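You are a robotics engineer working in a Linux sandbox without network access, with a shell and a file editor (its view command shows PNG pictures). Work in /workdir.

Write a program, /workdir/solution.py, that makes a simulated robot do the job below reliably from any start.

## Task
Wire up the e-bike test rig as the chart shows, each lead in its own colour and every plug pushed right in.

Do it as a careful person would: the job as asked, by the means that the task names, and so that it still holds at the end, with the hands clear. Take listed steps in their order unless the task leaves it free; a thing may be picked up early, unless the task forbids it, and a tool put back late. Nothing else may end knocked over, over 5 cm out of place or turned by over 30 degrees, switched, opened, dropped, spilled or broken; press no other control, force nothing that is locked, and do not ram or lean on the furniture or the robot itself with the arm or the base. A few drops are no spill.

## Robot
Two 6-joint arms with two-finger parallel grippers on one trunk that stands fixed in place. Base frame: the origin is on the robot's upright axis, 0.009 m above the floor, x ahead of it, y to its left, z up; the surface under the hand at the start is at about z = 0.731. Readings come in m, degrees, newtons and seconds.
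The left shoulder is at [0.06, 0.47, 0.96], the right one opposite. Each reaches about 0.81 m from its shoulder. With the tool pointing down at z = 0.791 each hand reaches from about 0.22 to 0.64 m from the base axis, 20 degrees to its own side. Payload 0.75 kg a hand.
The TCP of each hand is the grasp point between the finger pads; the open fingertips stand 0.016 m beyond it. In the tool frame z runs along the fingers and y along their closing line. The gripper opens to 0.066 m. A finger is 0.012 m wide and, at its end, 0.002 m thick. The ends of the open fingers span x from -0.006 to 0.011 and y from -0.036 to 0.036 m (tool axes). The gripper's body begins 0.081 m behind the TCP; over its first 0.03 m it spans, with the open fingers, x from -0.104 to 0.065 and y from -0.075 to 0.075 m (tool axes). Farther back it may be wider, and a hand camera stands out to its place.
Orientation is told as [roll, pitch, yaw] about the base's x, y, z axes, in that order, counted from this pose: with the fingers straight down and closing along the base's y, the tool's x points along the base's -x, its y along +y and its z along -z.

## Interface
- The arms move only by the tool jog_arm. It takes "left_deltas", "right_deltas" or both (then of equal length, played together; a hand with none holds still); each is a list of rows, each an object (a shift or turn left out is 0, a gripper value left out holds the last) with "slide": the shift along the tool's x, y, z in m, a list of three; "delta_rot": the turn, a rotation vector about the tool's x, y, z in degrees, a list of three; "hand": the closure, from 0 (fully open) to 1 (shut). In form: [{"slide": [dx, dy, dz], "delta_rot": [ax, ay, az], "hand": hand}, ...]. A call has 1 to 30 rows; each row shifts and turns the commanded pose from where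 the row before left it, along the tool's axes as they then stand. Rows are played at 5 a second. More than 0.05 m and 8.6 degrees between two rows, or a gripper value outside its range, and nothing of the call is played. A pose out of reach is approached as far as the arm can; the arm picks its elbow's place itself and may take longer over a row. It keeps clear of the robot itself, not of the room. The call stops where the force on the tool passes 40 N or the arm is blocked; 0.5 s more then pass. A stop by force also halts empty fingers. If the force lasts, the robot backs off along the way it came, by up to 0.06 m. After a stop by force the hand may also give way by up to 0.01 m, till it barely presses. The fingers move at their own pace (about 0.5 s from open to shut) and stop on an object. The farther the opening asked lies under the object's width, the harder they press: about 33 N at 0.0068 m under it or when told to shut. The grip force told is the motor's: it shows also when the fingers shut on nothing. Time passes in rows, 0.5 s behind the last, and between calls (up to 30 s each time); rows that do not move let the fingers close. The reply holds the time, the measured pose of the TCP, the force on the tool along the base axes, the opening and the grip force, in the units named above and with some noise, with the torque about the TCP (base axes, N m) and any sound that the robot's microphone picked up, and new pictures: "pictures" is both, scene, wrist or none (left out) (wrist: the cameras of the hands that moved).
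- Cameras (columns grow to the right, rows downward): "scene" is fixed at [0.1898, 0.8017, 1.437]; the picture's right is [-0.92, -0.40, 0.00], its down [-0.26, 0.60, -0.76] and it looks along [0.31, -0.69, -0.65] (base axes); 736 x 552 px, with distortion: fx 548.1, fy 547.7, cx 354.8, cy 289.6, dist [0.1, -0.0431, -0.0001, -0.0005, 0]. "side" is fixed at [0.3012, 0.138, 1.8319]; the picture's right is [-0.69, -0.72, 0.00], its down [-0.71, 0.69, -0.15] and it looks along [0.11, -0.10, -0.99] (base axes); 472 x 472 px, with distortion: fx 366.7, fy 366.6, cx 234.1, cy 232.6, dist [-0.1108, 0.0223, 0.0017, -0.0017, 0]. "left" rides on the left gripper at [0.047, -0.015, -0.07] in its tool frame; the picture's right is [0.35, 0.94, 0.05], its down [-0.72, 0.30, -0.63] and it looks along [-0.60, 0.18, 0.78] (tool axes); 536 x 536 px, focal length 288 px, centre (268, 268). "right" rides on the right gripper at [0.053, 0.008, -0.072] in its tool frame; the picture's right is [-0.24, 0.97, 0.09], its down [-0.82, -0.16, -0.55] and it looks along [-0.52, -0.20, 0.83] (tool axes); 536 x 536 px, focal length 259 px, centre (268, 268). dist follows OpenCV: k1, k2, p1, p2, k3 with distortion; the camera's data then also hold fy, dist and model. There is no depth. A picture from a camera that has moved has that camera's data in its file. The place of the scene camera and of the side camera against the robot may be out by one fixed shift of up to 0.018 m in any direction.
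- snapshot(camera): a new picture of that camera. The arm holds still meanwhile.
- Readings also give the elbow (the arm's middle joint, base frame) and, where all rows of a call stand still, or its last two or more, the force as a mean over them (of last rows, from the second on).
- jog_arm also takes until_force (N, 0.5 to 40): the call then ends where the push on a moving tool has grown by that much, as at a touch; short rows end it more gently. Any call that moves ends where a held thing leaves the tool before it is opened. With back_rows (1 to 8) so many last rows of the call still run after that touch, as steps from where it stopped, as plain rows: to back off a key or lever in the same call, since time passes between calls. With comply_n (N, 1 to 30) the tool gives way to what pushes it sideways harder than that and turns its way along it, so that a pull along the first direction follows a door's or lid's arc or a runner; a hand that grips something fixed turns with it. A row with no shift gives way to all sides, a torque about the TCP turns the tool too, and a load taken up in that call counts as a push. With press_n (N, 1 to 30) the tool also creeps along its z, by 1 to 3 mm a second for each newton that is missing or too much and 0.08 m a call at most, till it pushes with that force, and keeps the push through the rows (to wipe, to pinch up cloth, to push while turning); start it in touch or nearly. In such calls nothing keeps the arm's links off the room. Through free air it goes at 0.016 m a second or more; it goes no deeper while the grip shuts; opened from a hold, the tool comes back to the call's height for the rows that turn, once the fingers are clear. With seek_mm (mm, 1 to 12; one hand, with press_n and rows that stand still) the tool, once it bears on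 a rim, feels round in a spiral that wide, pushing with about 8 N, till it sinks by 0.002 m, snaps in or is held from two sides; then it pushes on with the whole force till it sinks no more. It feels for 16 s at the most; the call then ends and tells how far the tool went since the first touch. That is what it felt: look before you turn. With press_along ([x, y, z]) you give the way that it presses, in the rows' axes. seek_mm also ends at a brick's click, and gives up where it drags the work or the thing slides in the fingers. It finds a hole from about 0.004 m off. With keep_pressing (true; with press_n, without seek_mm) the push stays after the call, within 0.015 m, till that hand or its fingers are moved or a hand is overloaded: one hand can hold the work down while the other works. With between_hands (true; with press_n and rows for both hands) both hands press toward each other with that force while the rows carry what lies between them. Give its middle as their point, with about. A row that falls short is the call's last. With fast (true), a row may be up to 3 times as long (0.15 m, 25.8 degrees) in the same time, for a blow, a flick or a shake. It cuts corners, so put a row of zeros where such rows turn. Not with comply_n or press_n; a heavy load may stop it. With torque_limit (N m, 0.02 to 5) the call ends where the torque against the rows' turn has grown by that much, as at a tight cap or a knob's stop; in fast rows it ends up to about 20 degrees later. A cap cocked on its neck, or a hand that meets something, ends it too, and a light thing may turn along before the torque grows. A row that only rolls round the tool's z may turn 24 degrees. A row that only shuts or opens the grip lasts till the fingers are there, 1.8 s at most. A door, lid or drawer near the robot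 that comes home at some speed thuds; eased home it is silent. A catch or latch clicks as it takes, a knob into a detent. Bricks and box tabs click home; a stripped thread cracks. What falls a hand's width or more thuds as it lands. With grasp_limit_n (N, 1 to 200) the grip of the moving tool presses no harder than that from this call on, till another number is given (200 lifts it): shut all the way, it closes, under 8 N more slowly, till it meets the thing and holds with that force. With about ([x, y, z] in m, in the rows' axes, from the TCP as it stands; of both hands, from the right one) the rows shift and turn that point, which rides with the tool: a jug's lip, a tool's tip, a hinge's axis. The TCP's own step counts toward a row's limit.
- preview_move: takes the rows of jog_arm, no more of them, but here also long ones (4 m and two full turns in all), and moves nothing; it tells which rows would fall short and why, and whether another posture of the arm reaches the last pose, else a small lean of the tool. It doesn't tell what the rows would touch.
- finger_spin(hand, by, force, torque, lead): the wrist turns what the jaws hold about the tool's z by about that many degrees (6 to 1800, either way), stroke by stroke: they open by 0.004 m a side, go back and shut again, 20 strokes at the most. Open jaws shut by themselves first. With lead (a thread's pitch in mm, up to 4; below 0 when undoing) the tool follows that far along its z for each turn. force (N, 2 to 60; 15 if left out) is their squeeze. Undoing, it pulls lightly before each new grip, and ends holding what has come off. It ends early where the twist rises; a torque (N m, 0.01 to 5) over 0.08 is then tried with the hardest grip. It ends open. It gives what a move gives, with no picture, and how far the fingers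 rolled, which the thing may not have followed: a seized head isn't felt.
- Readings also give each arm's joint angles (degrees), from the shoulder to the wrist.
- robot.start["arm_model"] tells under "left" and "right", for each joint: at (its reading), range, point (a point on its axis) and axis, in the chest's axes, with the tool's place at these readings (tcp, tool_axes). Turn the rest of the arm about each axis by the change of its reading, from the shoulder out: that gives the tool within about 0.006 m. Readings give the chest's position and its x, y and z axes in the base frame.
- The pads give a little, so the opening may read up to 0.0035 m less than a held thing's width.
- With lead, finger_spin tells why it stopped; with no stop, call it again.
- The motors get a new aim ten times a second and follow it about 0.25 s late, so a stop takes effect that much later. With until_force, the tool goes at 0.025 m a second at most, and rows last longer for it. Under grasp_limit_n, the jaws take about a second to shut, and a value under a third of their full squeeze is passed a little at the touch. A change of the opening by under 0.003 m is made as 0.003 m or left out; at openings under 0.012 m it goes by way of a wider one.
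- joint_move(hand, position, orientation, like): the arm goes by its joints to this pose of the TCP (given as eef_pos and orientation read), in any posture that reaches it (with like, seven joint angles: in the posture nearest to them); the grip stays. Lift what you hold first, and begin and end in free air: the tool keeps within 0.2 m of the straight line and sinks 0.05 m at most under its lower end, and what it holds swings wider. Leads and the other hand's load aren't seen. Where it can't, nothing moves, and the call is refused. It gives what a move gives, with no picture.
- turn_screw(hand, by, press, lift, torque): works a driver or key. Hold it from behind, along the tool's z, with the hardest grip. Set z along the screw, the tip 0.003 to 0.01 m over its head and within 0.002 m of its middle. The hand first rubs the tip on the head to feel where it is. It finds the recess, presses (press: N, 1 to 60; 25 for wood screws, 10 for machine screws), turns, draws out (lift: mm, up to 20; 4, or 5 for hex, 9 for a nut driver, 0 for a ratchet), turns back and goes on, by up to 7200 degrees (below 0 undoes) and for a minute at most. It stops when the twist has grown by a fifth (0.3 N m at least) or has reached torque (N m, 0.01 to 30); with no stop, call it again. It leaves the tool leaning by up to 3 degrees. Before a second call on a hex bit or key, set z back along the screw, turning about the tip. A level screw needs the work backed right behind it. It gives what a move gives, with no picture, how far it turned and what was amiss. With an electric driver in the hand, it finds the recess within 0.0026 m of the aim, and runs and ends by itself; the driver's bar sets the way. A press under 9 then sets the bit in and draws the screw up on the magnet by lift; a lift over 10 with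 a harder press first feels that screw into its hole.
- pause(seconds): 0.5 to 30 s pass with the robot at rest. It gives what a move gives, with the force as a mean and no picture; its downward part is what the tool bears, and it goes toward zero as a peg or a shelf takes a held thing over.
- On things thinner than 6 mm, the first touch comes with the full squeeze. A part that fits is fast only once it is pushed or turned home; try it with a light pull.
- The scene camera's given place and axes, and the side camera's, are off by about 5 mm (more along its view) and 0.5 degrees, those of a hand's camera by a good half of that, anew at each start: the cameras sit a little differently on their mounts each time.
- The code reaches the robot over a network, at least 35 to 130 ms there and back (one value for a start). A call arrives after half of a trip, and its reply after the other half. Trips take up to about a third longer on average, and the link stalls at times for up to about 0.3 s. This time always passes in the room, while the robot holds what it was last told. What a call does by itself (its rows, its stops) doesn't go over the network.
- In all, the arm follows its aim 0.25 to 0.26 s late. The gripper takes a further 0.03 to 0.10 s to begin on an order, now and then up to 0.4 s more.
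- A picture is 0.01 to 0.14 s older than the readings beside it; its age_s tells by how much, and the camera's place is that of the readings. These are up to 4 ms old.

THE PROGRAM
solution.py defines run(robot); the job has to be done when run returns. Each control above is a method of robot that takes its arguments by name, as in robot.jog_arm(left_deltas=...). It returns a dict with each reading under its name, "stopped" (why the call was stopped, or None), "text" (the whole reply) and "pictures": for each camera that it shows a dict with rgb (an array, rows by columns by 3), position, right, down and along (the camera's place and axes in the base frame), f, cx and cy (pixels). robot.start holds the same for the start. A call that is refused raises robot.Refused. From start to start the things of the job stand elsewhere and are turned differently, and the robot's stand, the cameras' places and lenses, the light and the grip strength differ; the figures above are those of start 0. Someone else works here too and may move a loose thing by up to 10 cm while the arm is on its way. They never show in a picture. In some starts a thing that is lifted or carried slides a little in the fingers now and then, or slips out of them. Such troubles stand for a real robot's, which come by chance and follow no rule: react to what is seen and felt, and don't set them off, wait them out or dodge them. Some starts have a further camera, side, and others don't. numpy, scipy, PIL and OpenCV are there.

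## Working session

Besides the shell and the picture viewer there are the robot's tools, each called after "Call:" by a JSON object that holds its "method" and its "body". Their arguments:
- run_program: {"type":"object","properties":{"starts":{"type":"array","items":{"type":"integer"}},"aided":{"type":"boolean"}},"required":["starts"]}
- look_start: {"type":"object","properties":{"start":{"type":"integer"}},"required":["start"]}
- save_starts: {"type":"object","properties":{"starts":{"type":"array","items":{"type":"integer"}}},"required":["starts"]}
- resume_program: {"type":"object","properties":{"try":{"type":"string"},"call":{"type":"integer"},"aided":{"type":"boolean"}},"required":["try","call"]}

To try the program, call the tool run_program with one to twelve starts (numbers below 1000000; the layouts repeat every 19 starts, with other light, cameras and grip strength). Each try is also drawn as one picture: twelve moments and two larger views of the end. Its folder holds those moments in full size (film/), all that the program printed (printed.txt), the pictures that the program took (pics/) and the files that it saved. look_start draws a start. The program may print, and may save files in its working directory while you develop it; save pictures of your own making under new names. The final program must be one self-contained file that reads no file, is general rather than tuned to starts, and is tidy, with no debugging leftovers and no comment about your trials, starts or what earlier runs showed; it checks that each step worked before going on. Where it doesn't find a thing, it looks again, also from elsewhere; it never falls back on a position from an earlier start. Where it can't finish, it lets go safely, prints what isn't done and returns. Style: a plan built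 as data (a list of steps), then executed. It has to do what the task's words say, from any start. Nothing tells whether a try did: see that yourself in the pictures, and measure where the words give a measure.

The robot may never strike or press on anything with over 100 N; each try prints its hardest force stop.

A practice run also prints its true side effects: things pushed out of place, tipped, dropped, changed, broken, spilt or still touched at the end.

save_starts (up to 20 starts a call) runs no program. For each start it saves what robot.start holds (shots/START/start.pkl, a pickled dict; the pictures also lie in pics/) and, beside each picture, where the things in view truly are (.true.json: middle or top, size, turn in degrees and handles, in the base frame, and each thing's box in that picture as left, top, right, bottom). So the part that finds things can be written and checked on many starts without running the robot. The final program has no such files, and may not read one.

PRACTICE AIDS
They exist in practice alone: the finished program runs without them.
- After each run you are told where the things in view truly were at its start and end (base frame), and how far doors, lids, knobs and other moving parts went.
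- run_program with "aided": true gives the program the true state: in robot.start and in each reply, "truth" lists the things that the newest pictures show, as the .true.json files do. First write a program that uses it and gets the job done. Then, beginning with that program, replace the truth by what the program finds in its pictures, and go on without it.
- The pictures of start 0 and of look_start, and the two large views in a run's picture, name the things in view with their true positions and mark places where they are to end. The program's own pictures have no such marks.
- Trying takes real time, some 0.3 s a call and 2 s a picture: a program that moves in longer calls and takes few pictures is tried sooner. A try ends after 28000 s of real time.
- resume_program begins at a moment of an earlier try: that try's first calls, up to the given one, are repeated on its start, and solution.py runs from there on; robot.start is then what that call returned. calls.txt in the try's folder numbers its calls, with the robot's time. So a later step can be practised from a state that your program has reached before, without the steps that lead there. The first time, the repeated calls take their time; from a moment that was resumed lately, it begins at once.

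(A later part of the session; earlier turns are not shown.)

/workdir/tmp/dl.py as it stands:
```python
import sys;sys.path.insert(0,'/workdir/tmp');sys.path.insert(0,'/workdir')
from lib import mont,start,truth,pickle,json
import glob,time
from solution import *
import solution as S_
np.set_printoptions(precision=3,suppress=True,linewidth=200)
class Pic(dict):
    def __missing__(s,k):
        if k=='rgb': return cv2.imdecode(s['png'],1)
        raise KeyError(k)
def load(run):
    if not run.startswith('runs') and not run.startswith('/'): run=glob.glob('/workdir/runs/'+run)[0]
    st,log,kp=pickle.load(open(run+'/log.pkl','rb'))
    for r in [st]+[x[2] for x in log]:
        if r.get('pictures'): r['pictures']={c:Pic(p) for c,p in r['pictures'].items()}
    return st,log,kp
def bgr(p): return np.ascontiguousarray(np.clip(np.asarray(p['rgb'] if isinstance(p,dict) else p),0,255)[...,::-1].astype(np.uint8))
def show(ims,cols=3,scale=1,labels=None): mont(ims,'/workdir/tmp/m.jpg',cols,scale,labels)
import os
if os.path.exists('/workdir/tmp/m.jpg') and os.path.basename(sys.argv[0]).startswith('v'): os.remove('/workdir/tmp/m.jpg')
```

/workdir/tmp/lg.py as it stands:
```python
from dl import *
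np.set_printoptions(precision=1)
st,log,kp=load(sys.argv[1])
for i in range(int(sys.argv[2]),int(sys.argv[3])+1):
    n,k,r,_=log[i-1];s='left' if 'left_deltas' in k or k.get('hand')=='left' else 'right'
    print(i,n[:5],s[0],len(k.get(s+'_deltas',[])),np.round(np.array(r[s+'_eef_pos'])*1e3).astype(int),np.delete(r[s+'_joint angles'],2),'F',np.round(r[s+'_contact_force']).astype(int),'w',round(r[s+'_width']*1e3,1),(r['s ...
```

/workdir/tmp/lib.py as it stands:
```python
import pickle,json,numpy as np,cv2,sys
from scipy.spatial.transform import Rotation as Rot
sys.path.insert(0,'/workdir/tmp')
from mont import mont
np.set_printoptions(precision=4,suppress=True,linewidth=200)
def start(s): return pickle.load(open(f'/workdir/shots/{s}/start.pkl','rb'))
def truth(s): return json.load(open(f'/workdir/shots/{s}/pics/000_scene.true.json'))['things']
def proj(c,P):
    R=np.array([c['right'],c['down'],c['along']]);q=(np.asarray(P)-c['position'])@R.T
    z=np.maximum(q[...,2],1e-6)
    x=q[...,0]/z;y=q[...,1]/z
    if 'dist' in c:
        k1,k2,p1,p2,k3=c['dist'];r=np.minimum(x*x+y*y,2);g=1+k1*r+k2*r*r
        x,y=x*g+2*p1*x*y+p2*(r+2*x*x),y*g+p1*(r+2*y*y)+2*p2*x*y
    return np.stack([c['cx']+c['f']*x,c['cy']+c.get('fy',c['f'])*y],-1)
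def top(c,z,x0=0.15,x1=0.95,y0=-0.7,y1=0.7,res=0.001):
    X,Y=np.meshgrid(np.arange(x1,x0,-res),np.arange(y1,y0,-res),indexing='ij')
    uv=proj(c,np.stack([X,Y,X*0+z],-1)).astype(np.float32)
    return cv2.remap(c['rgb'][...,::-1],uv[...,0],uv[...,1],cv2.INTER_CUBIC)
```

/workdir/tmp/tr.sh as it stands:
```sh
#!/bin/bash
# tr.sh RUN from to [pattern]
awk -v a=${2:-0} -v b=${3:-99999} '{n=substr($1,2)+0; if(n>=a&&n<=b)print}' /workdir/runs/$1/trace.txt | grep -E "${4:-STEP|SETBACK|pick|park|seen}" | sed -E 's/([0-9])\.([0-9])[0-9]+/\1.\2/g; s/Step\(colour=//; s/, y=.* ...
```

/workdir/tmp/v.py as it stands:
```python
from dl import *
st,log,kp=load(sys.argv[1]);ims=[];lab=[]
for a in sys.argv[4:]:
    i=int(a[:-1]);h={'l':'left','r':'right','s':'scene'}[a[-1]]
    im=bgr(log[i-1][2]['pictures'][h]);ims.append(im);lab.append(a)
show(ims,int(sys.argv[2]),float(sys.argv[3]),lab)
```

```bash
cd /workdir/tmp; for s in 38 20 9; do echo == $s; ./tr.sh 024_start$s 0 2000 'SETBACK|pick|park|retilt|!!' 150 70; done
```

```text
== 38
#19 pick 0.3 left [-53.2 337.2 -32.5] 65.8 [25.0 0.0 -3.0] True [17.6 49.2 59.7 18.6 56.5 123.2]
#56 pick 0.5 left [-156.8 128.8 -32.9] 67.3 [25.0 0.0 -3.0] True [-5.4 26.1 102.9 29.6 48.5 86.9]
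#97 pick 2.1 left [-63.4 3.8 -29.8] 80.6 [31.0 0.0 -3.0] True [-20.3 53.6 52.9 27.8 81.6 73.4]
#133 pick 2.5 left [-147.9 84.2 -30.9] 61.8 [31.0 0.0 -3.0] True [-13.4 26.7 104.1 -141.5 -47.1 -101.9]
#171 pick 2.9 left [-105.2 -180.5 -31.2] -78.0 [31.0 0.0 -3.0] True [-11.4 39.0 81.3 -39.3 54.6 -91.5]
#212 pick 3.2 left [-149.0 -119.4 -33.2] -70.4 [31.0 0.0 -3.0] True [-5.3 28.5 101.4 135.3 -44.5 95.0]
#254 pick 5.9 left [-233.7 99.2 -29.0] 80.4 [37.0 0.0 -3.0] True [-17.5 22.9 114.5 42.1 58.2 53.3]
#288 pick 1.0 left [-244.2 -79.4 -30.3] 101.4 [31.0 0.0 -3.0] True [-34.5 37.0 85.0 18.7 82.6 37.6]
#325 pick 2.0 left [-177.4 -159.7 -31.5] -119.2 [31.0 0.0 -3.0] True [-10.2 43.7 72.3 -32.4 79.0 -59.9]
#333 !! 450.1 stopped in row 13 (left hand): the arm was blocked; the commanded pose is now the measured one
#333 SETBACK a move was cut short (stopped in row 13 (left hand): the arm was blocked; the commanded pose is now the measured one)
#345 pick 6.3 left [-117.5 -40.8 -28.2] -59.9 [31.0 0.0 -3.0] True [3.6 29.5 99.0 -43.8 46.7 -87.3]
#351 !! 488.6 stopped in row 6 (left hand): the arm was blocked; the commanded pose is now the measured one
#351 SETBACK a move was cut short (stopped in row 6 (left hand): the arm was blocked; the commanded pose is now the measured one)
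#360 pick 15.9 left [-120.3 -29.8 -29.6] -71.9 [25.0 10.0 -90.0] False [13.2 46.0 66.1 -29.9 77.0 -46.7]
#368 park 1.5 [-110.0 75.0 -28.5] -89.0 [23.8 52.7 52.5 -25.6 87.3 -62.0]
#376 pick 5.8 left [-60.7 79.1 -30.4] -20.7 [31.0 0.0 -3.0] True [9.8 29.8 98.5 -37.0 30.4 -121.4]
#384 retilt 4.6 [-88.7 284.5 -18.1] -28.6 29.0
#390 retilt 5.3 [-88.7 334.5 -18.1] -28.6 29.0
#399 SETBACK a cord hangs over the plug's pin
#406 pick 1.5 left [-83.1 283.3 -32.2] 7.5 [31.0 0.0 -3.0] True [27.5 32.8 93.2 -27.6 28.3 -139.4]
#440 pick 3.1 left [-128.3 80.6 -30.1] -88.0 [31.0 0.0 -3.0] True [18.6 44.0 71.7 -32.9 78.2 -61.8]
#447 SETBACK the plug does not lie right in the fingers
#450 park 1.1 [-125.0 165.0 -28.5] -64.9 [28.0 40.5 77.9 -36.3 69.5 -71.3]
#458 pick 2.2 left [-132.0 184.4 -30.2] -95.8 [31.0 0.0 -3.0] True [27.6 58.3 43.9 -27.9 97.6 -53.9]
#494 pick 2.8 left [-215.5 302.2 -31.0] 62.1 [31.0 0.0 -3.0] True [19.7 19.8 116.6 43.6 28.2 99.8]
#535 pick 2.6 left [-234.8 268.2 -30.2] 100.7 [25.0 0.0 -3.0] True [12.6 26.8 101.7 -151.9 -53.6 -105.7]
== 20
#26 pick 6.4 left [-74.9 367.3 -30.6] 89.9 [25.0 0.0 -3.0] False [0.0 35.0 85.5 26.1 69.3 73.9]
#34 park 1.4 [-110.0 180.0 -28.5] 11.8 [-17.6 16.2 118.9 30.4 32.1 121.2]
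#42 pick 5.5 left [-112.7 181.1 -29.8] 13.3 [25.0 0.0 -3.0] False [-18.1 16.1 119.1 31.3 32.7 118.6]
#50 park 0.3 [-125.0 180.0 -28.5] 12.1 [-18.8 14.5 121.9 32.5 31.5 117.6]
#59 pick 6.1 left [-125.3 181.0 -31.2] 11.6 [35.0 0.0 -3.0] False [-22.1 13.5 128.5 64.2 27.8 84.7]
#68 park 0.2 [-125.0 180.0 -28.5] 12.1 [-22.4 13.5 128.1 63.2 28.4 85.3]
#76 pick 6.4 left [-125.6 180.5 -30.0] 12.9 [25.0 10.0 -3.0] False [-23.1 17.6 117.0 37.6 43.5 113.6]
#85 park 0.2 [-125.0 180.0 -28.5] 11.8 [-18.7 14.1 122.1 32.0 31.6 118.4]
#92 SETBACK the plug could not be brought within reach of the socket
#93 pick 6.6 left [-123.6 177.8 -31.1] 11.6 [12.0 0.0 -3.0] False [-14.7 18.0 112.3 8.9 44.1 142.9]
#101 park 0.2 [-125.0 180.0 -28.5] 12.9 [-14.6 18.0 112.6 9.2 44.0 141.4]
#109 pick 7.2 left [-121.1 178.1 -29.8] 13.3 [31.0 0.0 -3.0] True [-21.3 14.6 124.4 49.3 29.8 98.6]
#139 !! 228.6 stopped in row 2 (left hand): the arm was blocked; the commanded pose is now the measured one
#143 SETBACK the plug is not right in
#157 !! 251.6 heard: snap stopped in row 2 (left hand): the arm was blocked; the commanded pose is now the measured one
#163 pick 0.9 left [-147.1 137.4 -30.6] 68.5 [31.0 0.0 -3.0] True [-33.1 33.2 91.2 29.9 73.5 60.2]
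#203 pick 0.4 left [-111.8 68.4 -29.1] 76.5 [25.0 0.0 -3.0] True [-33.6 47.3 62.4 20.9 86.8 61.2]
#242 !! 355.4 stopped in row 1 (left hand): the arm was blocked; the commanded pose is now the measured one
#246 SETBACK the plug is not right in
#271 SETBACK the plug is not right in
#338 pick 0.5 left [-159.8 147.3 -31.9] 66.4 [25.0 0.0 -3.0] True [-30.9 28.0 98.4 25.9 66.9 64.7]
#375 pick 13.9 right [-112.4 -401.7 -30.6] -81.6 [12.0 10.0 -3.0] False [39.2 56.7 42.3 -17.7 77.3 -62.0]
#383 park 6.3 [-170.0 -225.0 -28.5] -26.4 [53.4 51.7 52.2 -11.2 61.6 -102.4]
#398 pick 1.2 left [-163.6 -226.1 -28.1] -24.4 [25.0 0.0 -3.0] True [-52.8 49.4 58.3 16.5 56.9 139.8]
#437 pick 13.4 right [-196.0 -304.8 -30.3] -77.5 [19.0 9.0 -3.0] True [53.9 58.2 40.4 -23.1 85.6 -51.5]
#446 retilt 15.3 [-92.1 -269.8 -18.7] 0.0 39.0
#453 retilt 15.3 [-90.6 -225.6 -18.7] 28.6 39.0
#459 SETBACK the right arm cannot reach there
#466 pick 19.8 right [-87.4 -219.0 -31.5] -11.0 [31.0 18.0 -3.0] True [50.8 53.9 53.4 -25.0 42.9 -107.4]
#498 pick 2.5 left [-139.0 -243.6 -28.7] -88.5 [31.0 9.0 -3.0] True [-39.5 51.0 57.4 -21.5 48.2 -120.9]
#537 pick 1.7 left [-153.2 -39.6 -30.0] -92.0 [25.0 0.0 -3.0] True [-21.4 31.7 91.8 148.9 -45.9 85.2]
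#601 SETBACK the plug did not go into the socket
#605 !! 851.9 stopped in row 6 (left hand): the held thing left the tool; the commanded pose is now the measured one
#612 pick 17.5 left [-30.0 22.4 -24.6] -17.3 [25.0 0.0 -90.0] False [-8.9 26.1 101.9 -31.3 43.2 -105.8]
#614 pick 17.4 left [-27.7 29.3 -24.6] -7.6 [25.0 0.0 -90.0] False [-8.5 26.7 100.8 -31.6 44.7 -103.1]
#616 pick 17.6 left [-27.6 29.1 -23.9] -7.5 [25.0 0.0 -90.0] False [-9.2 25.6 102.7 -31.1 42.1 -107.7]
#617 SETBACK the plug was not where it had been seen
#618 pick 17.2 left [-28.1 28.8 -24.3] -9.9 [25.0 0.0 -90.0] False [-9.5 25.3 103.3 -30.8 41.1 -109.5]
#626 park 2.4 [-110.0 150.0 -28.5] -61.0 [12.6 14.4 121.9 -38.3 43.4 -81.8]
#634 pick 1.7 left [-94.4 161.3 -31.5] -38.7 [31.0 0.0 -3.0] True [-1.5 17.1 120.2 -45.6 25.1 -107.7]
#678 pick 19.7 left [-268.8 172.5 -33.2] -171.3 [25.0 0.0 -3.0] False [-8.3 26.0 102.6 -11.5 78.8 -15.9]
#686 park 14.3 [-215.0 -285.0 -28.5] -89.5 [-50.3 49.5 59.0 -6.5 48.4 -138.8]
#698 pick 7.7 left [-255.9 3.8 -28.6] 108.8 [25.0 0.0 -3.0] False [-43.8 45.4 66.1 7.1 96.1 22.3]
#706 park 2.5 [-185.0 -180.0 -28.5] -3.2 [-55.6 45.3 66.0 24.0 62.1 112.7]
#716 pick 5.1 right [-257.7 -362.1 -31.0] -119.7 [25.0 9.0 -3.0] True [50.1 58.2 41.9 -18.1 101.5 -15.2]
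#748 pick 8.2 left [-185.4 -171.8 -30.4] 52.2 [19.0 -18.0 -3.0] True [-56.6 56.7 44.2 24.7 77.2 58.3]
#780 !! 1151.6 stopped in row 2 (left hand): the arm was blocked; the commanded pose is now the measured one
#784 SETBACK the plug is not right in
#811 pick 0.7 left [-214.0 393.9 -32.0] 103.4 [25.0 0.0 -3.0] True [2.5 18.3 115.7 26.9 61.6 58.0]
#849 pick 1.1 left [-214.7 220.7 -30.2] 86.8 [31.0 0.0 -3.0] True [-27.2 23.9 108.3 27.0 71.7 47.0]
#915 !! 1341.1 stopped in row 2 (left hand): the arm was blocked; the commanded pose is now the measured one
== 9
#26 pick 11.7 right [-51.7 -362.2 -32.3] -94.7 [25.0 10.0 -3.0] False [40.0 44.3 72.2 -18.7 78.4 -28.4]
#35 park 5.5 [-155.0 -30.0 -28.5] 95.2 [51.3 48.6 62.7 24.1 49.7 133.1]
#47 pick 9.7 right [-97.6 -334.7 -32.7] -91.2 [35.0 0.0 -3.0] False [45.5 52.5 59.7 -15.6 96.2 -33.4]
#55 park 3.9 [-140.0 -150.0 -28.5] -22.0 [67.4 50.2 63.6 -31.6 73.5 -71.0]
#63 pick 3.4 left [-194.3 15.3 -29.7] 107.5 [25.0 0.0 -3.0] True [-54.0 51.1 58.8 8.3 93.6 19.2]
#100 pick 1.6 right [-182.4 -170.6 -30.3] -63.6 [19.0 0.0 -3.0] True [62.3 56.0 47.4 -9.2 89.2 -45.4]
#139 pick 6.3 left [-58.7 399.9 -32.9] 85.4 [31.0 0.0 -3.0] True [-12.3 34.2 94.3 35.5 59.7 63.0]
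#172 pick 0.6 left [-133.9 120.8 -30.7] 64.5 [31.0 0.0 -3.0] True [-50.0 34.8 92.6 30.4 68.0 51.4]
#211 pick 1.5 left [-119.4 -26.6 -29.2] 92.3 [12.0 0.0 2.0] True [-50.8 57.2 44.0 6.7 88.4 38.1]
#219 retilt 2.2 [-86.7 171.1 -17.9] 28.6 19.0
#225 retilt 2.3 [-88.7 120.0 -18.1] 28.6 29.0
#288 pick 30.0 left [-9.0 -42.5 -29.2] 69.9 [25.0 0.0 -120.0] False [-57.7 43.1 74.3 22.1 46.6 120.9]
#290 pick 30.4 left [-8.9 -42.3 -29.7] 70.0 [25.0 0.0 -120.0] False [-57.7 43.3 73.9 22.1 46.8 120.8]
#292 pick 27.5 left [-9.1 -42.4 -29.2] 69.8 [25.0 0.0 -120.0] False [-57.6 43.2 74.2 22.0 46.6 121.1]
#293 SETBACK the plug was not where it had been seen
#294 pick 31.3 left [-8.9 -42.5 -29.7] 69.7 [25.0 0.0 -120.0] False [-56.9 42.4 75.8 20.6 44.2 126.3]
#302 park 2.4 [-65.0 75.0 -28.5] 35.7 [-61.0 34.1 91.6 28.3 59.4 68.9]
#310 pick 1.6 left [-90.1 -114.4 -31.3] -42.2 [25.0 9.0 -3.0] True [-54.3 38.4 83.7 18.2 35.9 158.4]
#317 !! 465.1 stopped in row 9 (left hand): the force on the tool passed its limit at 41 N (the readings are from after the stop); the commanded pose 
#317 SETBACK a move was cut short (stopped in row 9 (left hand): the force on the tool passed its limit at 41 N (the readings are from after the stop)
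#327 pick 20.3 left [-89.7 41.3 -28.5] 62.1 [12.0 -10.0 -120.0] False [-57.3 58.5 41.8 14.2 83.1 35.2]
#328 SETBACK the left arm cannot reach there
#334 pick 2.2 left [-87.3 39.2 -29.9] 70.8 [25.0 0.0 -3.0] True [-50.0 51.6 57.8 21.2 83.3 56.0]
#374 pick 0.7 left [-201.1 359.3 -32.7] 98.5 [25.0 0.0 -3.0] True [-18.1 18.3 121.3 27.8 54.7 45.6]
#410 pick 2.4 left [-221.8 255.7 -30.5] 98.4 [25.0 0.0 -3.0] True [-35.0 20.6 116.8 21.0 61.5 34.8]
#450 pick 8.1 right [-206.2 -399.9 -31.4] -104.3 [25.0 0.0 -3.0] False [45.6 28.1 102.6 -5.5 72.3 -17.9]
#458 park 3.1 [-200.0 -255.0 -28.5] -84.2 [58.7 45.8 68.5 -7.8 87.2 -27.1]
#471 pick 5.3 left [-198.7 -260.4 -28.8] -73.9 [25.0 0.0 -3.0] True [-62.9 48.2 64.4 -10.9 44.2 -161.0]
#473 pick 5.1 left [-182.0 -256.7 -28.6] -82.3 [25.0 9.0 -3.0] True [-62.3 48.2 64.8 -5.6 41.3 -153.0]
#474 pick 5.4 left [-198.5 -262.5 -29.2] -73.8 [25.0 0.0 -3.0] True [-63.0 48.6 63.6 -10.7 44.5 -161.4]
#475 SETBACK the plug was not where it had been seen
#482 pick 5.4 left [-198.8 -260.4 -29.5] -73.6 [25.0 0.0 -3.0] True [-63.0 48.2 64.5 -10.7 44.1 -161.5]
#524 pick 4.0 left [-178.4 -8.2 -30.3] -76.7 [25.0 0.0 -3.0] True [-38.1 21.7 114.7 143.0 -29.1 70.1]
#557 pick 9.1 left [-175.6 42.7 -28.7] 71.0 [25.0 0.0 -3.0] False [-57.1 39.5 81.4 20.3 75.1 45.4]
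#565 park 0.9 [-140.0 -120.0 -28.5] 7.0 [-65.3 43.9 72.6 26.7 57.3 95.6]
#573 pick 0.1 right [-141.2 -117.0 -28.5] 9.1 [25.0 0.0 -3.0] True [63.7 41.4 77.3 -23.1 51.5 -102.9]
#608 pick 1.8 left [-225.2 -90.7 -29.3] 93.3 [12.0 0.0 2.0] True [-63.1 53.0 52.3 4.5 85.8 24.8]
```

```bash
cd /workdir/tmp; ./tr.sh 024_start8 723 800 'loose|pick|park' 170 30; python3 lg.py 024_start8 780 800 | cut -c1-120; python3 - <<'EOF'
from dl import *
st,log,kp=load('024_start8');print([str(k[1])+k[0][0] for k in kp if k[0] in('left','right') and 723<k[1]<800])
EOF
```

```text
#725 loose red(-278,-372,-29.4,-64,0,100%) red(-240,-358,-30.3,-58,0,100%) purple(-109,-149,-26.4,96,0,53%)
#725 pick 8.9 right [-240.2 -358.0 -30.2] -57.7 [12.0 0.0 -3.0] False [52.5 19.4 113.8 -17.1 48.6 -65.5]
#726 loose red(-240,-357,-29.4,-58,0,100%) red(-279,-371,-29.3,-63,0,99%)
#733 park 2.0 [-155.0 -75.0 -28.5] 23.8 [61.8 50.0 57.5 -9.0 60.4 -145.1]
#742 loose red(-154,-79,-28.9,31,0,100%) purple(-109,-149,-28.7,90,-0,86%)
#743 loose red(-277,-373,-30.4,-68,-0,85%)
#743 pick 0.7 left [-153.6 -78.6 -28.8] 31.4 [19.0 0.0 -3.0] True [-62.4 50.2 58.7 21.7 75.3 72.3]
#744 loose red(-154,-80,-28.2,32,0,100%) purple(-107,-153,-30.0,92,-0,62%)
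#781 loose purple(-108,-151,-28.5,89,0,81%)
#782 loose purple(-108,-149,-29.3,90,-0,86%)
#783 loose
#784 loose purple(-110,-149,-25.9,95,0,62%)
#786 loose
#787 loose
#788 loose purple(-109,-148,-26.4,91,0,57%)
#789 loose
#791 loose
#793 loose
#793 pick 2.8 left [-266.2 -196.1 -28.5] -75.5 [31.0 -9.0 -3.0] True [-62.3 35.5 91.2 154.5 -26.3 24.6]
#794 loose
#796 loose
#798 loose purple(-109,-149,-30.1,89,-0,88%)
#800 loose purple(-109,-148,-27.6,91,0,64%)
780 jog_a l 6 [469 488 825] [   2.5   16.6  119.9  -22.2   28.  -153.9] F [ 3  0 -2] w 24.6 
781 jog_a l 6 [392 192 991] [  45.6    4.4  100.6  -14.6   58.3 -141.5] F [-3  3 -2] w 65.9 
782 jog_a l 4 [410  22 989] [  57.5   33.6   56.9  -16.4   74.9 -132.7] F [-4  6 -2] w 65.9 
783 jog_a l 13 [404 433 988] [ 8.7 12.2 90.4 -4.4 97.6 -2.9] F [-4  1 -1] w 65.9 
784 jog_a r 6 [ 445 -185  985] [ 31.5  35.5  53.4  12.4 104.2  47.9] F [-7 -3 -2] w 65.9 
785 jog_a r 4 [ 360 -433  980] [  7.3  -8.3 115.   -0.3  73.4   7.5] F [4 0 0] w 65.9 
786 jog_a l 5 [425 229 986] [ 31.8  30.5  62.2   3.8 106.8  20.8] F [-5  2 -1] w 65.9 
787 jog_a l 4 [370 202 893] [41.8 17.2 99.7 -2.1 63.9 49.7] F [ 4 -4 -1] w 65.9 
788 jog_a l 5 [388  30 898] [54.2 43.6 54.  -2.5 82.1 62.6] F [-5  6 -1] w 65.9 
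789 jog_a l 7 [342 431 894] [  9.3  -4.  128.4  -2.7  56.   17.6] F [4 0 0] w 65.9 
790 jog_a l 2 [358 430 979] [  7.6  -8.5 115.4   0.   73.4   7.7] F [ 0  0 -3] w 65.9 
791 jog_a r 5 [ 397 -189  898] [40.6 20.3 94.  -2.  64.2 34.7] F [-2 -3  1] w 65.9 
792 jog_a r 4 [ 359 -429  981] [  7.8  -8.9 115.4   0.1  73.1   8. ] F [4 2 0] w 65.9 
793 jog_a l 5 [369 232 894] [ 38.6  13.4 105.3  -2.3  61.7  46.8] F [-3  3  0] w 65.9 
794 jog_a l 19 [286 -41 818] [  62.3   35.6   91.2 -154.9  -26.8  -24.5] F [-1  4  2] w 35.9 
795 jog_a l 18 [360 430 980] [  7.8  -8.3 114.9  -0.3  73.4   8. ] F [-3  0 -1] w 35.9 
796 jog_a r 6 [398 -82 990] [ 47.2  39.6  43.7   4.6 102.5  42.6] F [-5 -6 -2] w 65.9 
797 jog_a r 5 [ 364 -429  980] [  7.7  -7.7 114.3   0.   73.4   7.9] F [4 0 0] w 65.9 
798 jog_a l 13 [408  16 989] [  59.5   40.7   44.4  -20.5   86.6 -113. ] F [-4  8 -2] w 65.9 
799 jog_a l 12 [358 430 976] [  7.7  -8.2 115.5   0.   73.    7.6] F [ 4 -1  1] w 65.9 
800 jog_a r 5 [ 448 -184  993] [ 31.3  35.6  51.7  12.7 104.9  48.5] F [-6 -4 -2] w 65.9 
['725r', '726r', '732r', '742l', '743l', '744l', '750l', '751l', '753l', '780l', '781l', '782l', '783l', '784r', '786l', '787l', '788l', '789l', '791r', '793l', '794l', '796r', '798l']
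```

```bash
cd /workdir/tmp; python3 v.py 024_start8 3 0.8 725r 743l 781l 782l 783l 786l
```

```text
(no output)
```

View /workdir/tmp/m.jpg

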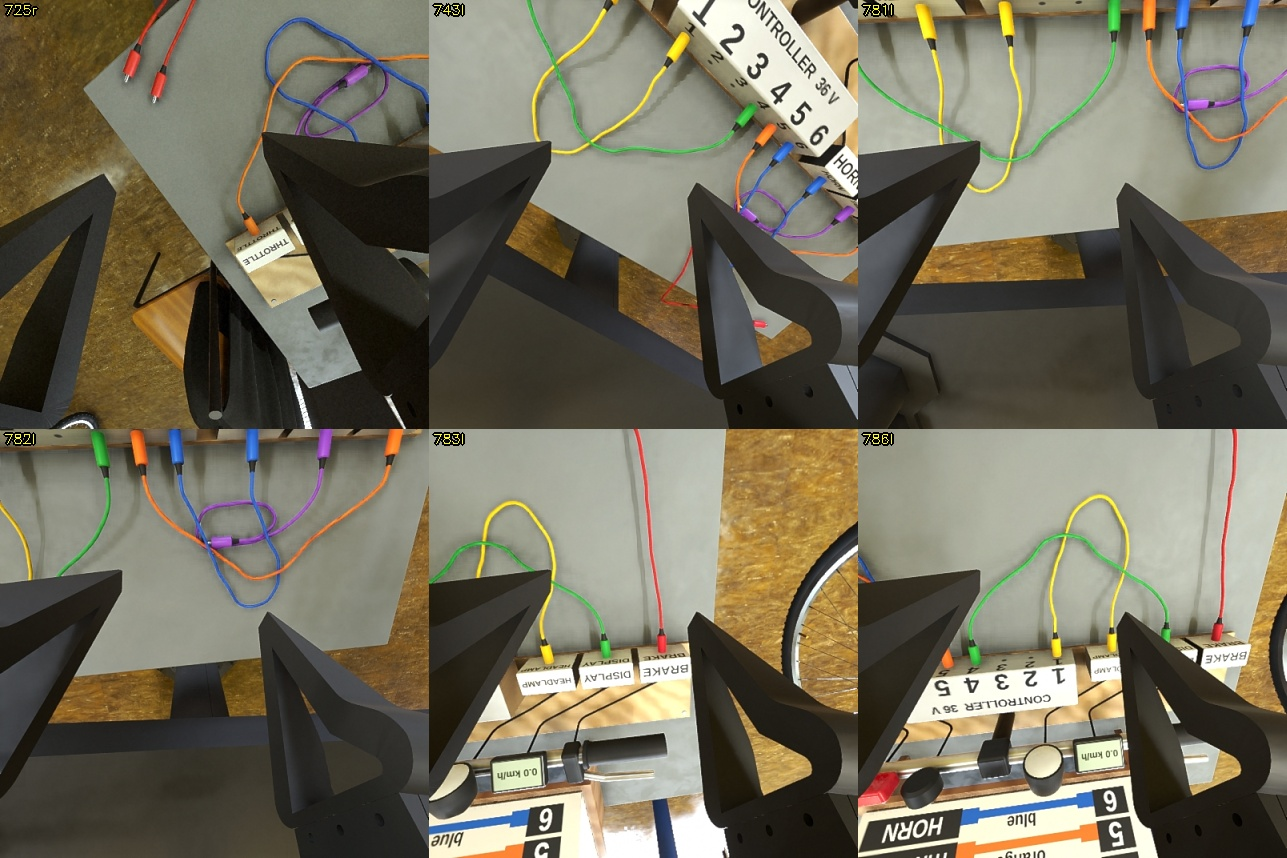

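View /workdir/runs/024_start8/film.png

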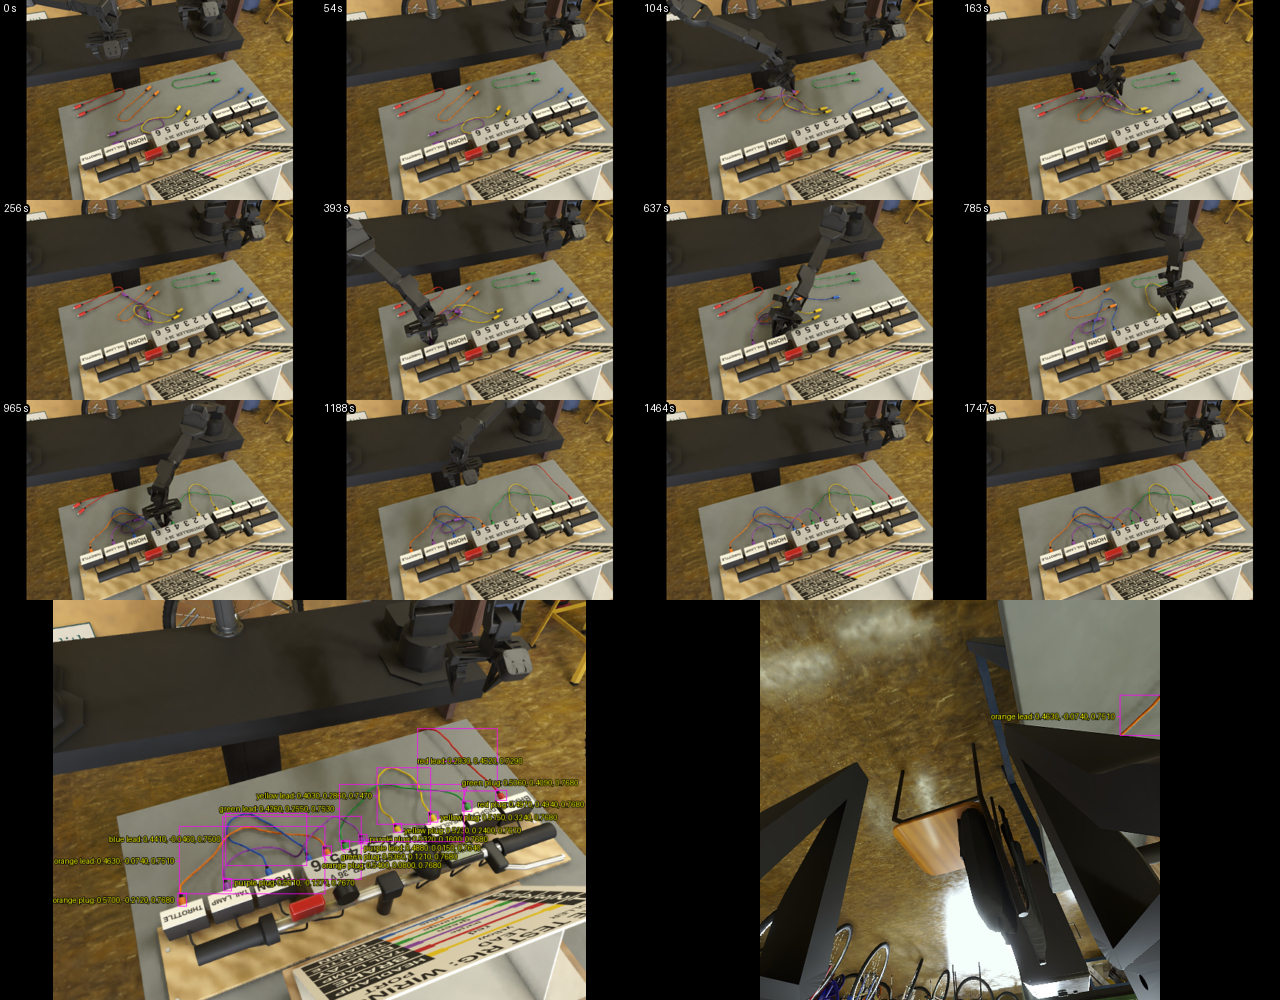

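```bash
cd /workdir/tmp; cat > ids.py <<'EOF'
from dl import *
st,log,kp=load(sys.argv[1]);print(*[str(k[1])+k[0][0] for k in kp if k[0] in('left','right') and int(sys.argv[2])<=k[1]<=int(sys.argv[3])])
EOF
python3 ids.py 024_start38 324 460;python3 ids.py 024_start9 280 335; python3 lg.py 024_start38 332 335 | cut -c1-120;python3 lg.py 024_start38 350 352 | cut -c1-120; python3 lg.py 024_start9 316 318 | cut -c1-120; ./tr.sh 024_start38 320 340 STEP;  ./tr.sh 024_start9 200 340 STEP; python3 v.py 024_start38 4 0.7 325l 326l 332l 345l 346l 350l 376l 377l
```

```text
324l 325l 326l 332l 341l 342l 343l 344l 345l 346l 350l 359l 360l 361l 367l 376l 377l 383l 389l 396l 397l 399l 406l 407l 413l 414l 416l 439l 440l 441l 447l 458l 459l
287l 288l 289l 290l 291l 292l 293l 294l 295l 301l 310l 311l 316l 321l 323r 325l 326l 327l 328l 329l 330l 331l 332r 334l 335l
332 jog_a l 10 [511 270 833] [11.4 43.6 73.7 33.3 77.  59.9] F [ 1  0 -2] w 11.2 
333 jog_a l 23 [566 413 832] [-4.7 38.1 82.9 34.5 60.4 91.2] F [ 1 -2  0] w 11.2 row 13 (left hand): the arm was blocked
334 jog_a l 1 [565 414 830] [-4.7 38.  83.1 34.3 60.3 91.5] F [ 6 -2 -2] w 11.2 
335 jog_a l 2 [566 414 832] [-4.7 38.  83.  34.3 60.3 91.5] F [-1 -2 -2] w 11.2 
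350 jog_a l 9 [546 381 830] [ -0.5  29.8 100.1  45.1  41.6  92.1] F [ 2 -3 -5] w 11.2 
351 jog_a l 14 [573 415 820] [ -4.2  33.6  95.8  45.6  40.3 100. ] F [ 5 -3 -2] w 11.2 row 6 (left hand): the arm was bl
352 jog_a l 1 [573 414 824] [-4.1 32.9 96.2 45.9 40.  99.7] F [ 7 -1 -4] w 11.2 
316 jog_a l 8 [426  24 806] [  54.    41.4   80.6  -17.    35.6 -161.1] F [ 3 -6 -3] w 11.5 
317 jog_a l 11 [449 171 820] [  41.1   25.6  108.6  -26.3   20.2 -133.7] F [-5 -1  2] w 0.0 row 9 (left hand): the force
318 jog_a l 2 [452 170 823] [  41.    25.7  107.9  -26.2   20.6 -133.7] F [ 1  0 -2] w 0.0 
#323 STEP 'red', 'BRAKE'
#338 STEP 'red', 'BRAKE'
#204 STEP 'yellow', 'controller 1'
#287 STEP 'yellow', 'HEADLAMP'
#293 STEP 'yellow', 'HEADLAMP'
#319 STEP 'yellow', 'HEADLAMP'
#328 STEP 'yellow', 'HEADLAMP'
```

View /workdir/tmp/m.jpg

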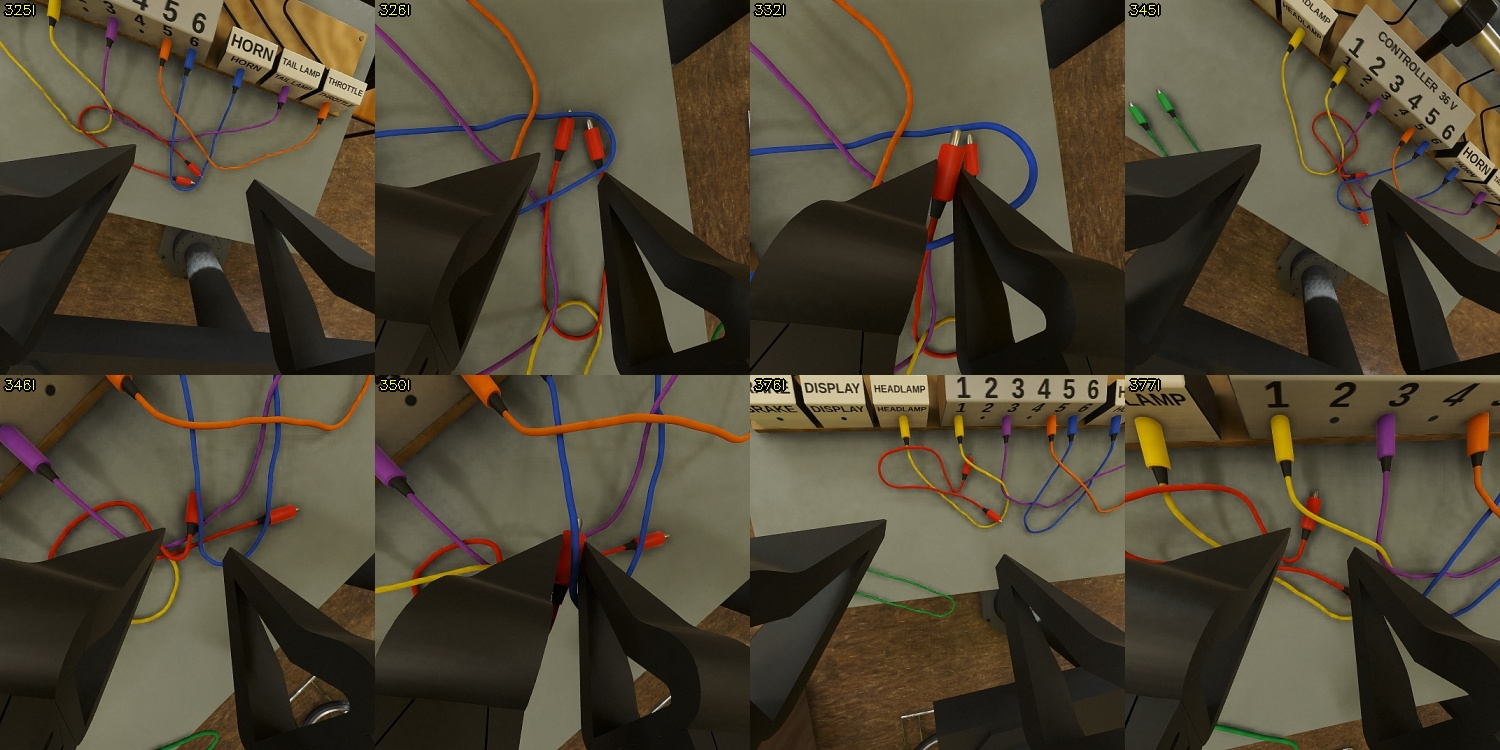

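```bash
cd /workdir/tmp; python3 v.py 024_start9 4 0.7 211l 288l 289l 301l 310l 316l 471l 472l; ./tr.sh 024_start9 470 476 loose 250; ./tr.sh 024_start9 287 296 loose 150
```

```text
#470 loose orange(-261,41,-28.1,90,-0,93%)
#471 loose red(-199,-260,-30.8,-74,-0,100%)
#473 loose red(-182,-257,-28.7,-82,0,100%)
#474 loose red(-199,-263,-29.2,-74,0,97%)
#475 loose red(-182,-257,-28.7,-82,0,100%)
#288 loose yellow(-9,-43,-29.3,70,0,100%) orange(-166,25,-30.5,78,0,99%) orange(-262,40,-32.5,98,0,97%)
#289 loose
#290 loose orange(-166,25,-30.9,78,0,100%) yellow(-9,-42,-29.7,70,0,100%) orange(-262,40,-32.2,98,-0,93%) red(-253,-388,-28.2,-103,0,90%)
#291 loose
#292 loose orange(-166,25,-31.2,78,0,100%) yellow(-9,-42,-29.2,70,0,99%) orange(-262,40,-32.5,98,-0,97%) red(-252,-387,-27.7,-104,0,90%)
#293 loose
#294 loose yellow(-9,-42,-29.8,70,0,100%) orange(-262,40,-31.6,98,-0,97%) orange(-166,25,-31.3,77,0,94%)
#295 loose yellow(-11,-44,-26.4,69,-0,90%)Traceback (most recent call last):
  File "/workdir/tmp/v.py", line 5, in <module>
    im=bgr(log[i-1][2]['pictures'][h]);ims.append(im);lab.append(a)
           ~~~~~~~~~~~~~~~~~~~~~~~^^^
KeyError: 'left'
```

View /workdir/tmp/m.jpg

```text
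The path /workdir/tmp/m.jpg does not exist. Please provide a valid path.
```

```bash
cd /workdir/tmp; sed -i "s/    i=int(a\[:-1\]);h=.*/    i=int(a.rstrip('lrs'));h=list(log[i-1][2]['pictures'])[0]/" v.py; python3 v.py 024_start9 4 0.7 211 288 289 301 310 316 471 473
```

```text
(no output)
```

View /workdir/tmp/m.jpg

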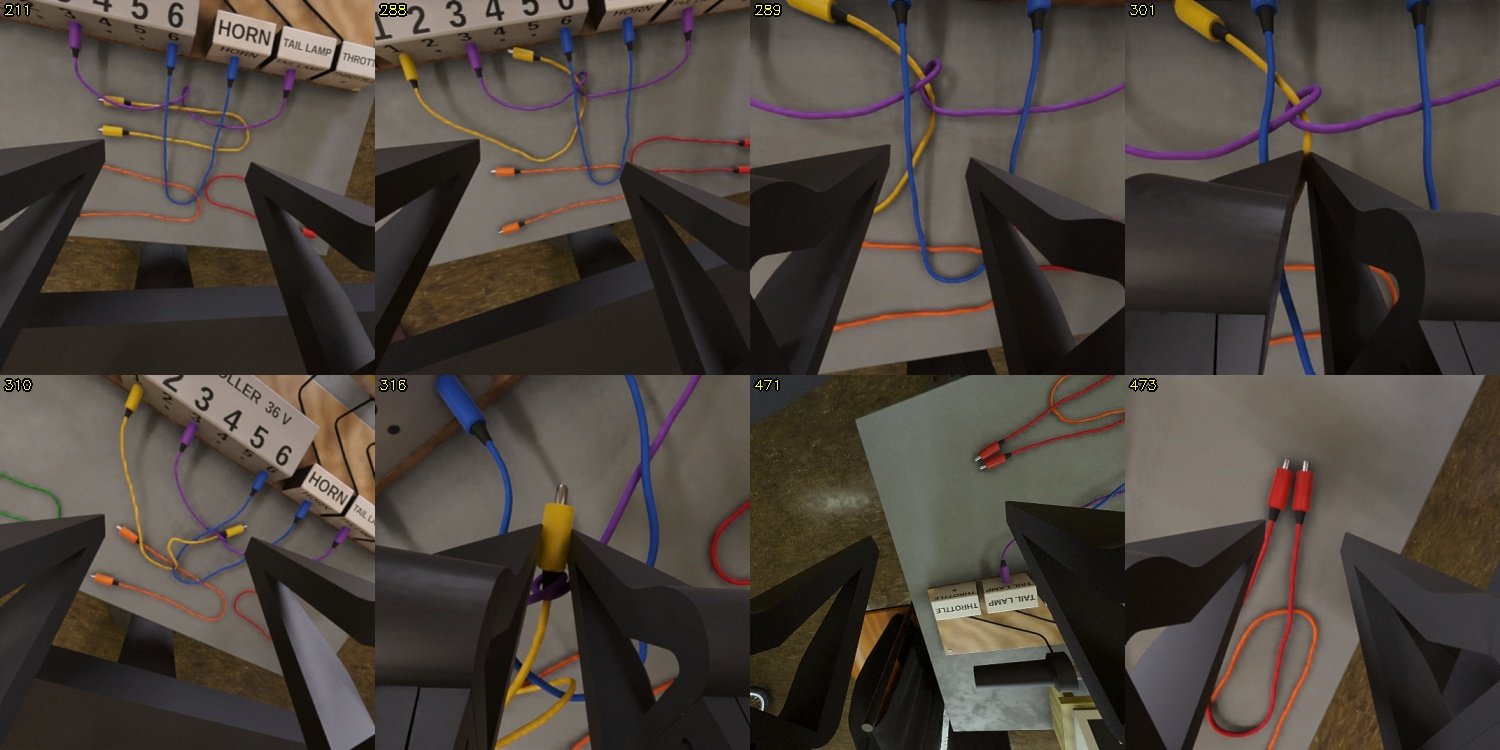

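```bash
cd /workdir/tmp; ./tr.sh 024_start20 116 160 'held|push|!!|seen|entry' 100 60 | awk '/push/{n++; if(n%2) next} {print}'; echo; ./tr.sh 024_start20 210 338 'held|push|!!|seen|entry' 100 200 | awk '/push/{n++; if(n%3) next} {print}'
```

```text
#116 held 0.8 [3.7 0.4 13.6] [48.7 -0.0 30.1] tip [-117.4 179.2 33.6] [12.1 -0.6] w 11.2
#117 held 0.9 [4.4 0.0 11.8] [48.9 0.1 29.7] tip [-43.2 -185.0 27.1] [-0.0 0.0] w 11.2
#117 entry 6.7 -28.0 [-40.1 52.3 61.5 13.6 30.1 117.4]
#119 held 0.9 [4.3 0.0 11.9] [48.9 0.1 29.7] tip [-9.5 -183.9 1.9] [-0.1 0.1] w 11.2
#120 push 0.0 [-7.4 -0.6 2.3] [-0.3 1.2 1.4] [3.9 -2.6 10.4]
#122 push 0.0 [-6.5 -0.0 -0.7] [-6.4 4.8 1.4] [4.3 -2.0 10.2]
#124 push 0.0 [-3.9 -0.2 0.5] [-6.0 5.5 1.5] [4.5 -2.0 11.3]
#126 push 0.0 [-0.5 -0.1 -0.0] [-6.3 6.3 1.4] [4.4 -1.6 10.8]
#128 push 0.0 [1.1 -0.7 0.3] [-6.7 6.1 2.0] [4.4 -1.3 11.2]
#130 push 3.0 [2.3 -0.2 -0.1] [-2.5 -1.9 -0.1] [4.4 -1.1 11.2]
#132 push 4.5 [3.0 -1.0 -0.4] [-12.2 5.9 1.4] [4.3 -0.9 11.3]
#134 push 6.0 [3.8 -1.8 -0.5] [-10.5 0.6 -1.2] [4.2 -0.0 11.5]
#136 push 9.0 [4.9 -2.9 -0.9] [-19.7 5.8 1.0] [4.0 1.3 11.7]
#138 push 10.5 [6.1 -3.5 -0.8] [-19.2 0.6 2.0] [3.7 3.9 12.1]
#139 !! 228.6 stopped in row 2 (left hand): the arm was blocked; the commanded pose is now the measu
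#140 held 0.9 [4.1 0.0 12.0] [49.1 0.2 29.4] tip [8.1 -185.1 -0.2] [-0.5 0.1] w 11.2
#143 seen blue -0.1 0.9 [8.8 0.2 0.2] [2.7 0.8]
#145 seen blue -0.1 0.8 [7.7 1.0 1.6] [2.6 0.0]
#148 held 0.9 [12.7 0.2 12.9] [47.3 0.6 32.2] tip [7.8 -184.5 0.5] [-0.8 0.5] w 11.2
#149 push 0.0 [7.7 -0.3 -0.1] [-4.8 2.8 2.4] [5.9 0.6 9.8]
#151 push 3.0 [8.0 -1.7 -0.8] [-10.4 3.7 3.5] [5.9 0.6 9.8]
#153 push 6.0 [8.2 -2.3 -1.7] [-10.6 2.1 -0.8] [5.7 2.1 10.5]
#155 push 9.0 [8.3 -2.8 -1.6] [-12.7 -4.7 -0.8] [5.5 3.8 11.7]
#157 !! 251.6 heard: snap stopped in row 2 (left hand): the arm was blocked; the commanded pose is n
#158 held 0.9 [12.9 0.0 11.9] [47.5 0.1 31.9] tip [9.2 -184.7 0.0] [-0.4 0.2] w 11.2

#210 held 1.0 [3.8 0.1 12.4] [51.6 0.0 24.8] tip [-109.8 72.1 37.3] [55.5 -0.6] w 11.2
#211 held 0.9 [3.8 0.0 12.2] [51.7 -0.1 24.6] tip [-40.6 100.4 33.0] [0.4 0.3] w 11.2
#211 entry 0.2 0.0 [-20.2 30.3 97.0 20.7 35.5 139.6]
#213 held 0.9 [3.8 0.0 12.4] [53.2 -0.0 21.1] tip [-5.5 97.8 3.2] [-0.3 4.0] w 11.2
#215 push 0.0 [-4.2 0.5 -0.6] [-3.9 2.7 0.8] [5.5 -0.0 7.0]
#218 push 0.0 [-2.0 -0.2 0.5] [-3.9 2.0 0.3] [5.8 -0.0 7.6]
#221 push 0.0 [0.3 0.4 0.5] [-3.5 1.5 0.5] [7.0 0.2 8.3]
#224 push 1.5 [1.7 -0.3 -0.5] [-7.4 1.7 0.4] [7.0 0.1 8.2]
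#227 push 6.0 [2.6 -0.8 -1.3] [-12.6 1.1 -0.3] [7.0 0.3 9.1]
#230 push 10.5 [2.6 -1.2 -1.6] [-13.5 -0.4 -0.8] [6.9 1.1 10.6]
#233 push 15.0 [2.6 -1.6 -2.1] [-16.8 -3.9 -4.8] [6.7 2.3 12.5]
#236 push 19.5 [2.8 -2.0 -2.0] [-23.4 -3.6 -6.2] [6.5 3.9 14.7]
#239 push 24.0 [2.8 -2.2 -1.1] [-29.0 -3.5 -5.6] [6.3 5.8 16.0]
#242 !! 355.4 stopped in row 1 (left hand): the arm was blocked; the commanded pose is now the measu
#243 held 0.8 [1.1 0.0 11.8] [44.9 -0.0 35.5] tip [5.4 100.2 -1.5] [-0.2 -14.3] w 11.2
#246 seen yellow 0.1 0.9 [5.6 0.1 -0.0] [1.2 -0.2]
#248 seen yellow 0.1 0.8 [6.2 0.0 0.2] [1.7 -0.2]
#251 held 0.9 [7.5 -0.1 8.3] [45.7 -0.3 34.5] tip [4.4 99.4 -2.1] [0.3 -12.0] w 11.3
#251 push 0.0 [4.4 0.0 0.0] [-8.4 3.0 3.2] [6.3 -0.5 7.9]
#254 push 3.0 [4.5 -0.1 -0.2] [-14.2 3.2 5.6] [6.3 -0.5 7.9]
#257 push 7.5 [4.9 -0.3 -0.6] [-15.6 0.2 2.7] [6.3 -0.5 7.9]
#260 push 12.0 [5.8 -0.2 -0.8] [-24.6 3.5 3.2] [6.3 -0.5 8.0]
#263 push 16.5 [6.3 -0.8 -1.2] [-27.1 1.3 4.2] [6.3 -0.3 8.5]
#266 push 21.0 [7.5 -1.1 -1.0] [-30.1 -0.0 1.0] [6.2 0.2 9.2]
#268 held 0.9 [5.1 0.0 7.8] [50.1 -0.1 27.6] tip [7.3 97.9 -0.2] [-0.0 -4.2] w 11.2
#271 seen yellow 0.1 0.9 [7.0 -0.0 -0.3] [0.6 -0.4]
#272 seen yellow 0.1 0.8 [7.4 0.1 0.5] [0.9 0.4]
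#275 held 0.9 [8.7 0.1 9.2] [51.2 0.2 25.6] tip [6.8 100.2 1.3] [-0.4 -1.9] w 11.2
#276 push 0.0 [6.8 -0.1 -0.1] [-7.3 4.1 2.9] [6.3 -1.6 8.1]
#279 push 4.5 [6.8 -0.9 -0.3] [-11.8 1.1 2.0] [6.2 -1.4 8.1]
#282 push 9.0 [7.2 -1.4 -0.4] [-16.8 1.1 3.4] [6.1 -0.5 8.1]
#285 push 13.5 [7.5 -2.0 -0.7] [-26.4 0.5 3.1] [5.9 1.0 8.1]
#288 push 18.0 [7.3 -2.4 -1.1] [-31.3 1.0 2.2] [5.6 3.3 8.3]
#291 held 0.8 [7.2 0.1 9.2] [48.6 0.1 30.3] tip [6.5 97.6 -2.7] [-0.9 -7.7] w 11.2
#305 held 1.0 [8.3 -0.0 8.3] [55.0 -0.7 15.8] tip [-20.5 55.6 -7.4] [-4.0 5.6] w 11.2
#307 held 0.9 [7.5 0.1 9.2] [53.4 -0.7 20.7] tip [-39.7 96.8 30.3] [-0.3 -4.6] w 11.2
#307 entry 0.0 0.0 [-18.4 33.5 89.1 8.4 47.1 152.5]
#309 held 0.9 [8.2 0.0 8.4] [55.0 -0.7 16.0] tip [-5.3 99.2 2.9] [0.0 3.0] w 11.2
#309 push 0.0 [-5.3 -0.8 1.6] [-3.6 2.2 0.1] [5.6 -0.1 7.9]
#312 push 0.0 [-1.9 0.3 0.0] [-5.5 2.3 0.7] [5.7 -0.5 8.0]
#315 push 0.0 [0.5 -0.1 0.1] [-4.4 1.5 0.5] [6.3 -0.4 8.0]
#318 push 1.5 [2.0 -0.6 -0.4] [-5.9 1.7 0.9] [6.3 -0.3 8.2]
#321 push 4.5 [3.4 -0.8 -0.3] [-11.9 0.9 -0.2] [6.2 -0.0 8.9]
#324 push 7.5 [5.4 -1.1 -0.9] [-14.7 1.6 0.4] [6.2 0.6 9.2]
#327 push 12.0 [6.2 -1.3 -1.2] [-20.5 -0.0 -2.0] [6.1 1.5 9.9]
#330 push 15.0 [9.7 -1.2 -0.6] [-18.0 -1.1 -1.4] [5.9 2.7 10.8]
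#335 seen yellow 0.1 0.9 [10.3 0.1 -0.3] [0.0 0.6]
```

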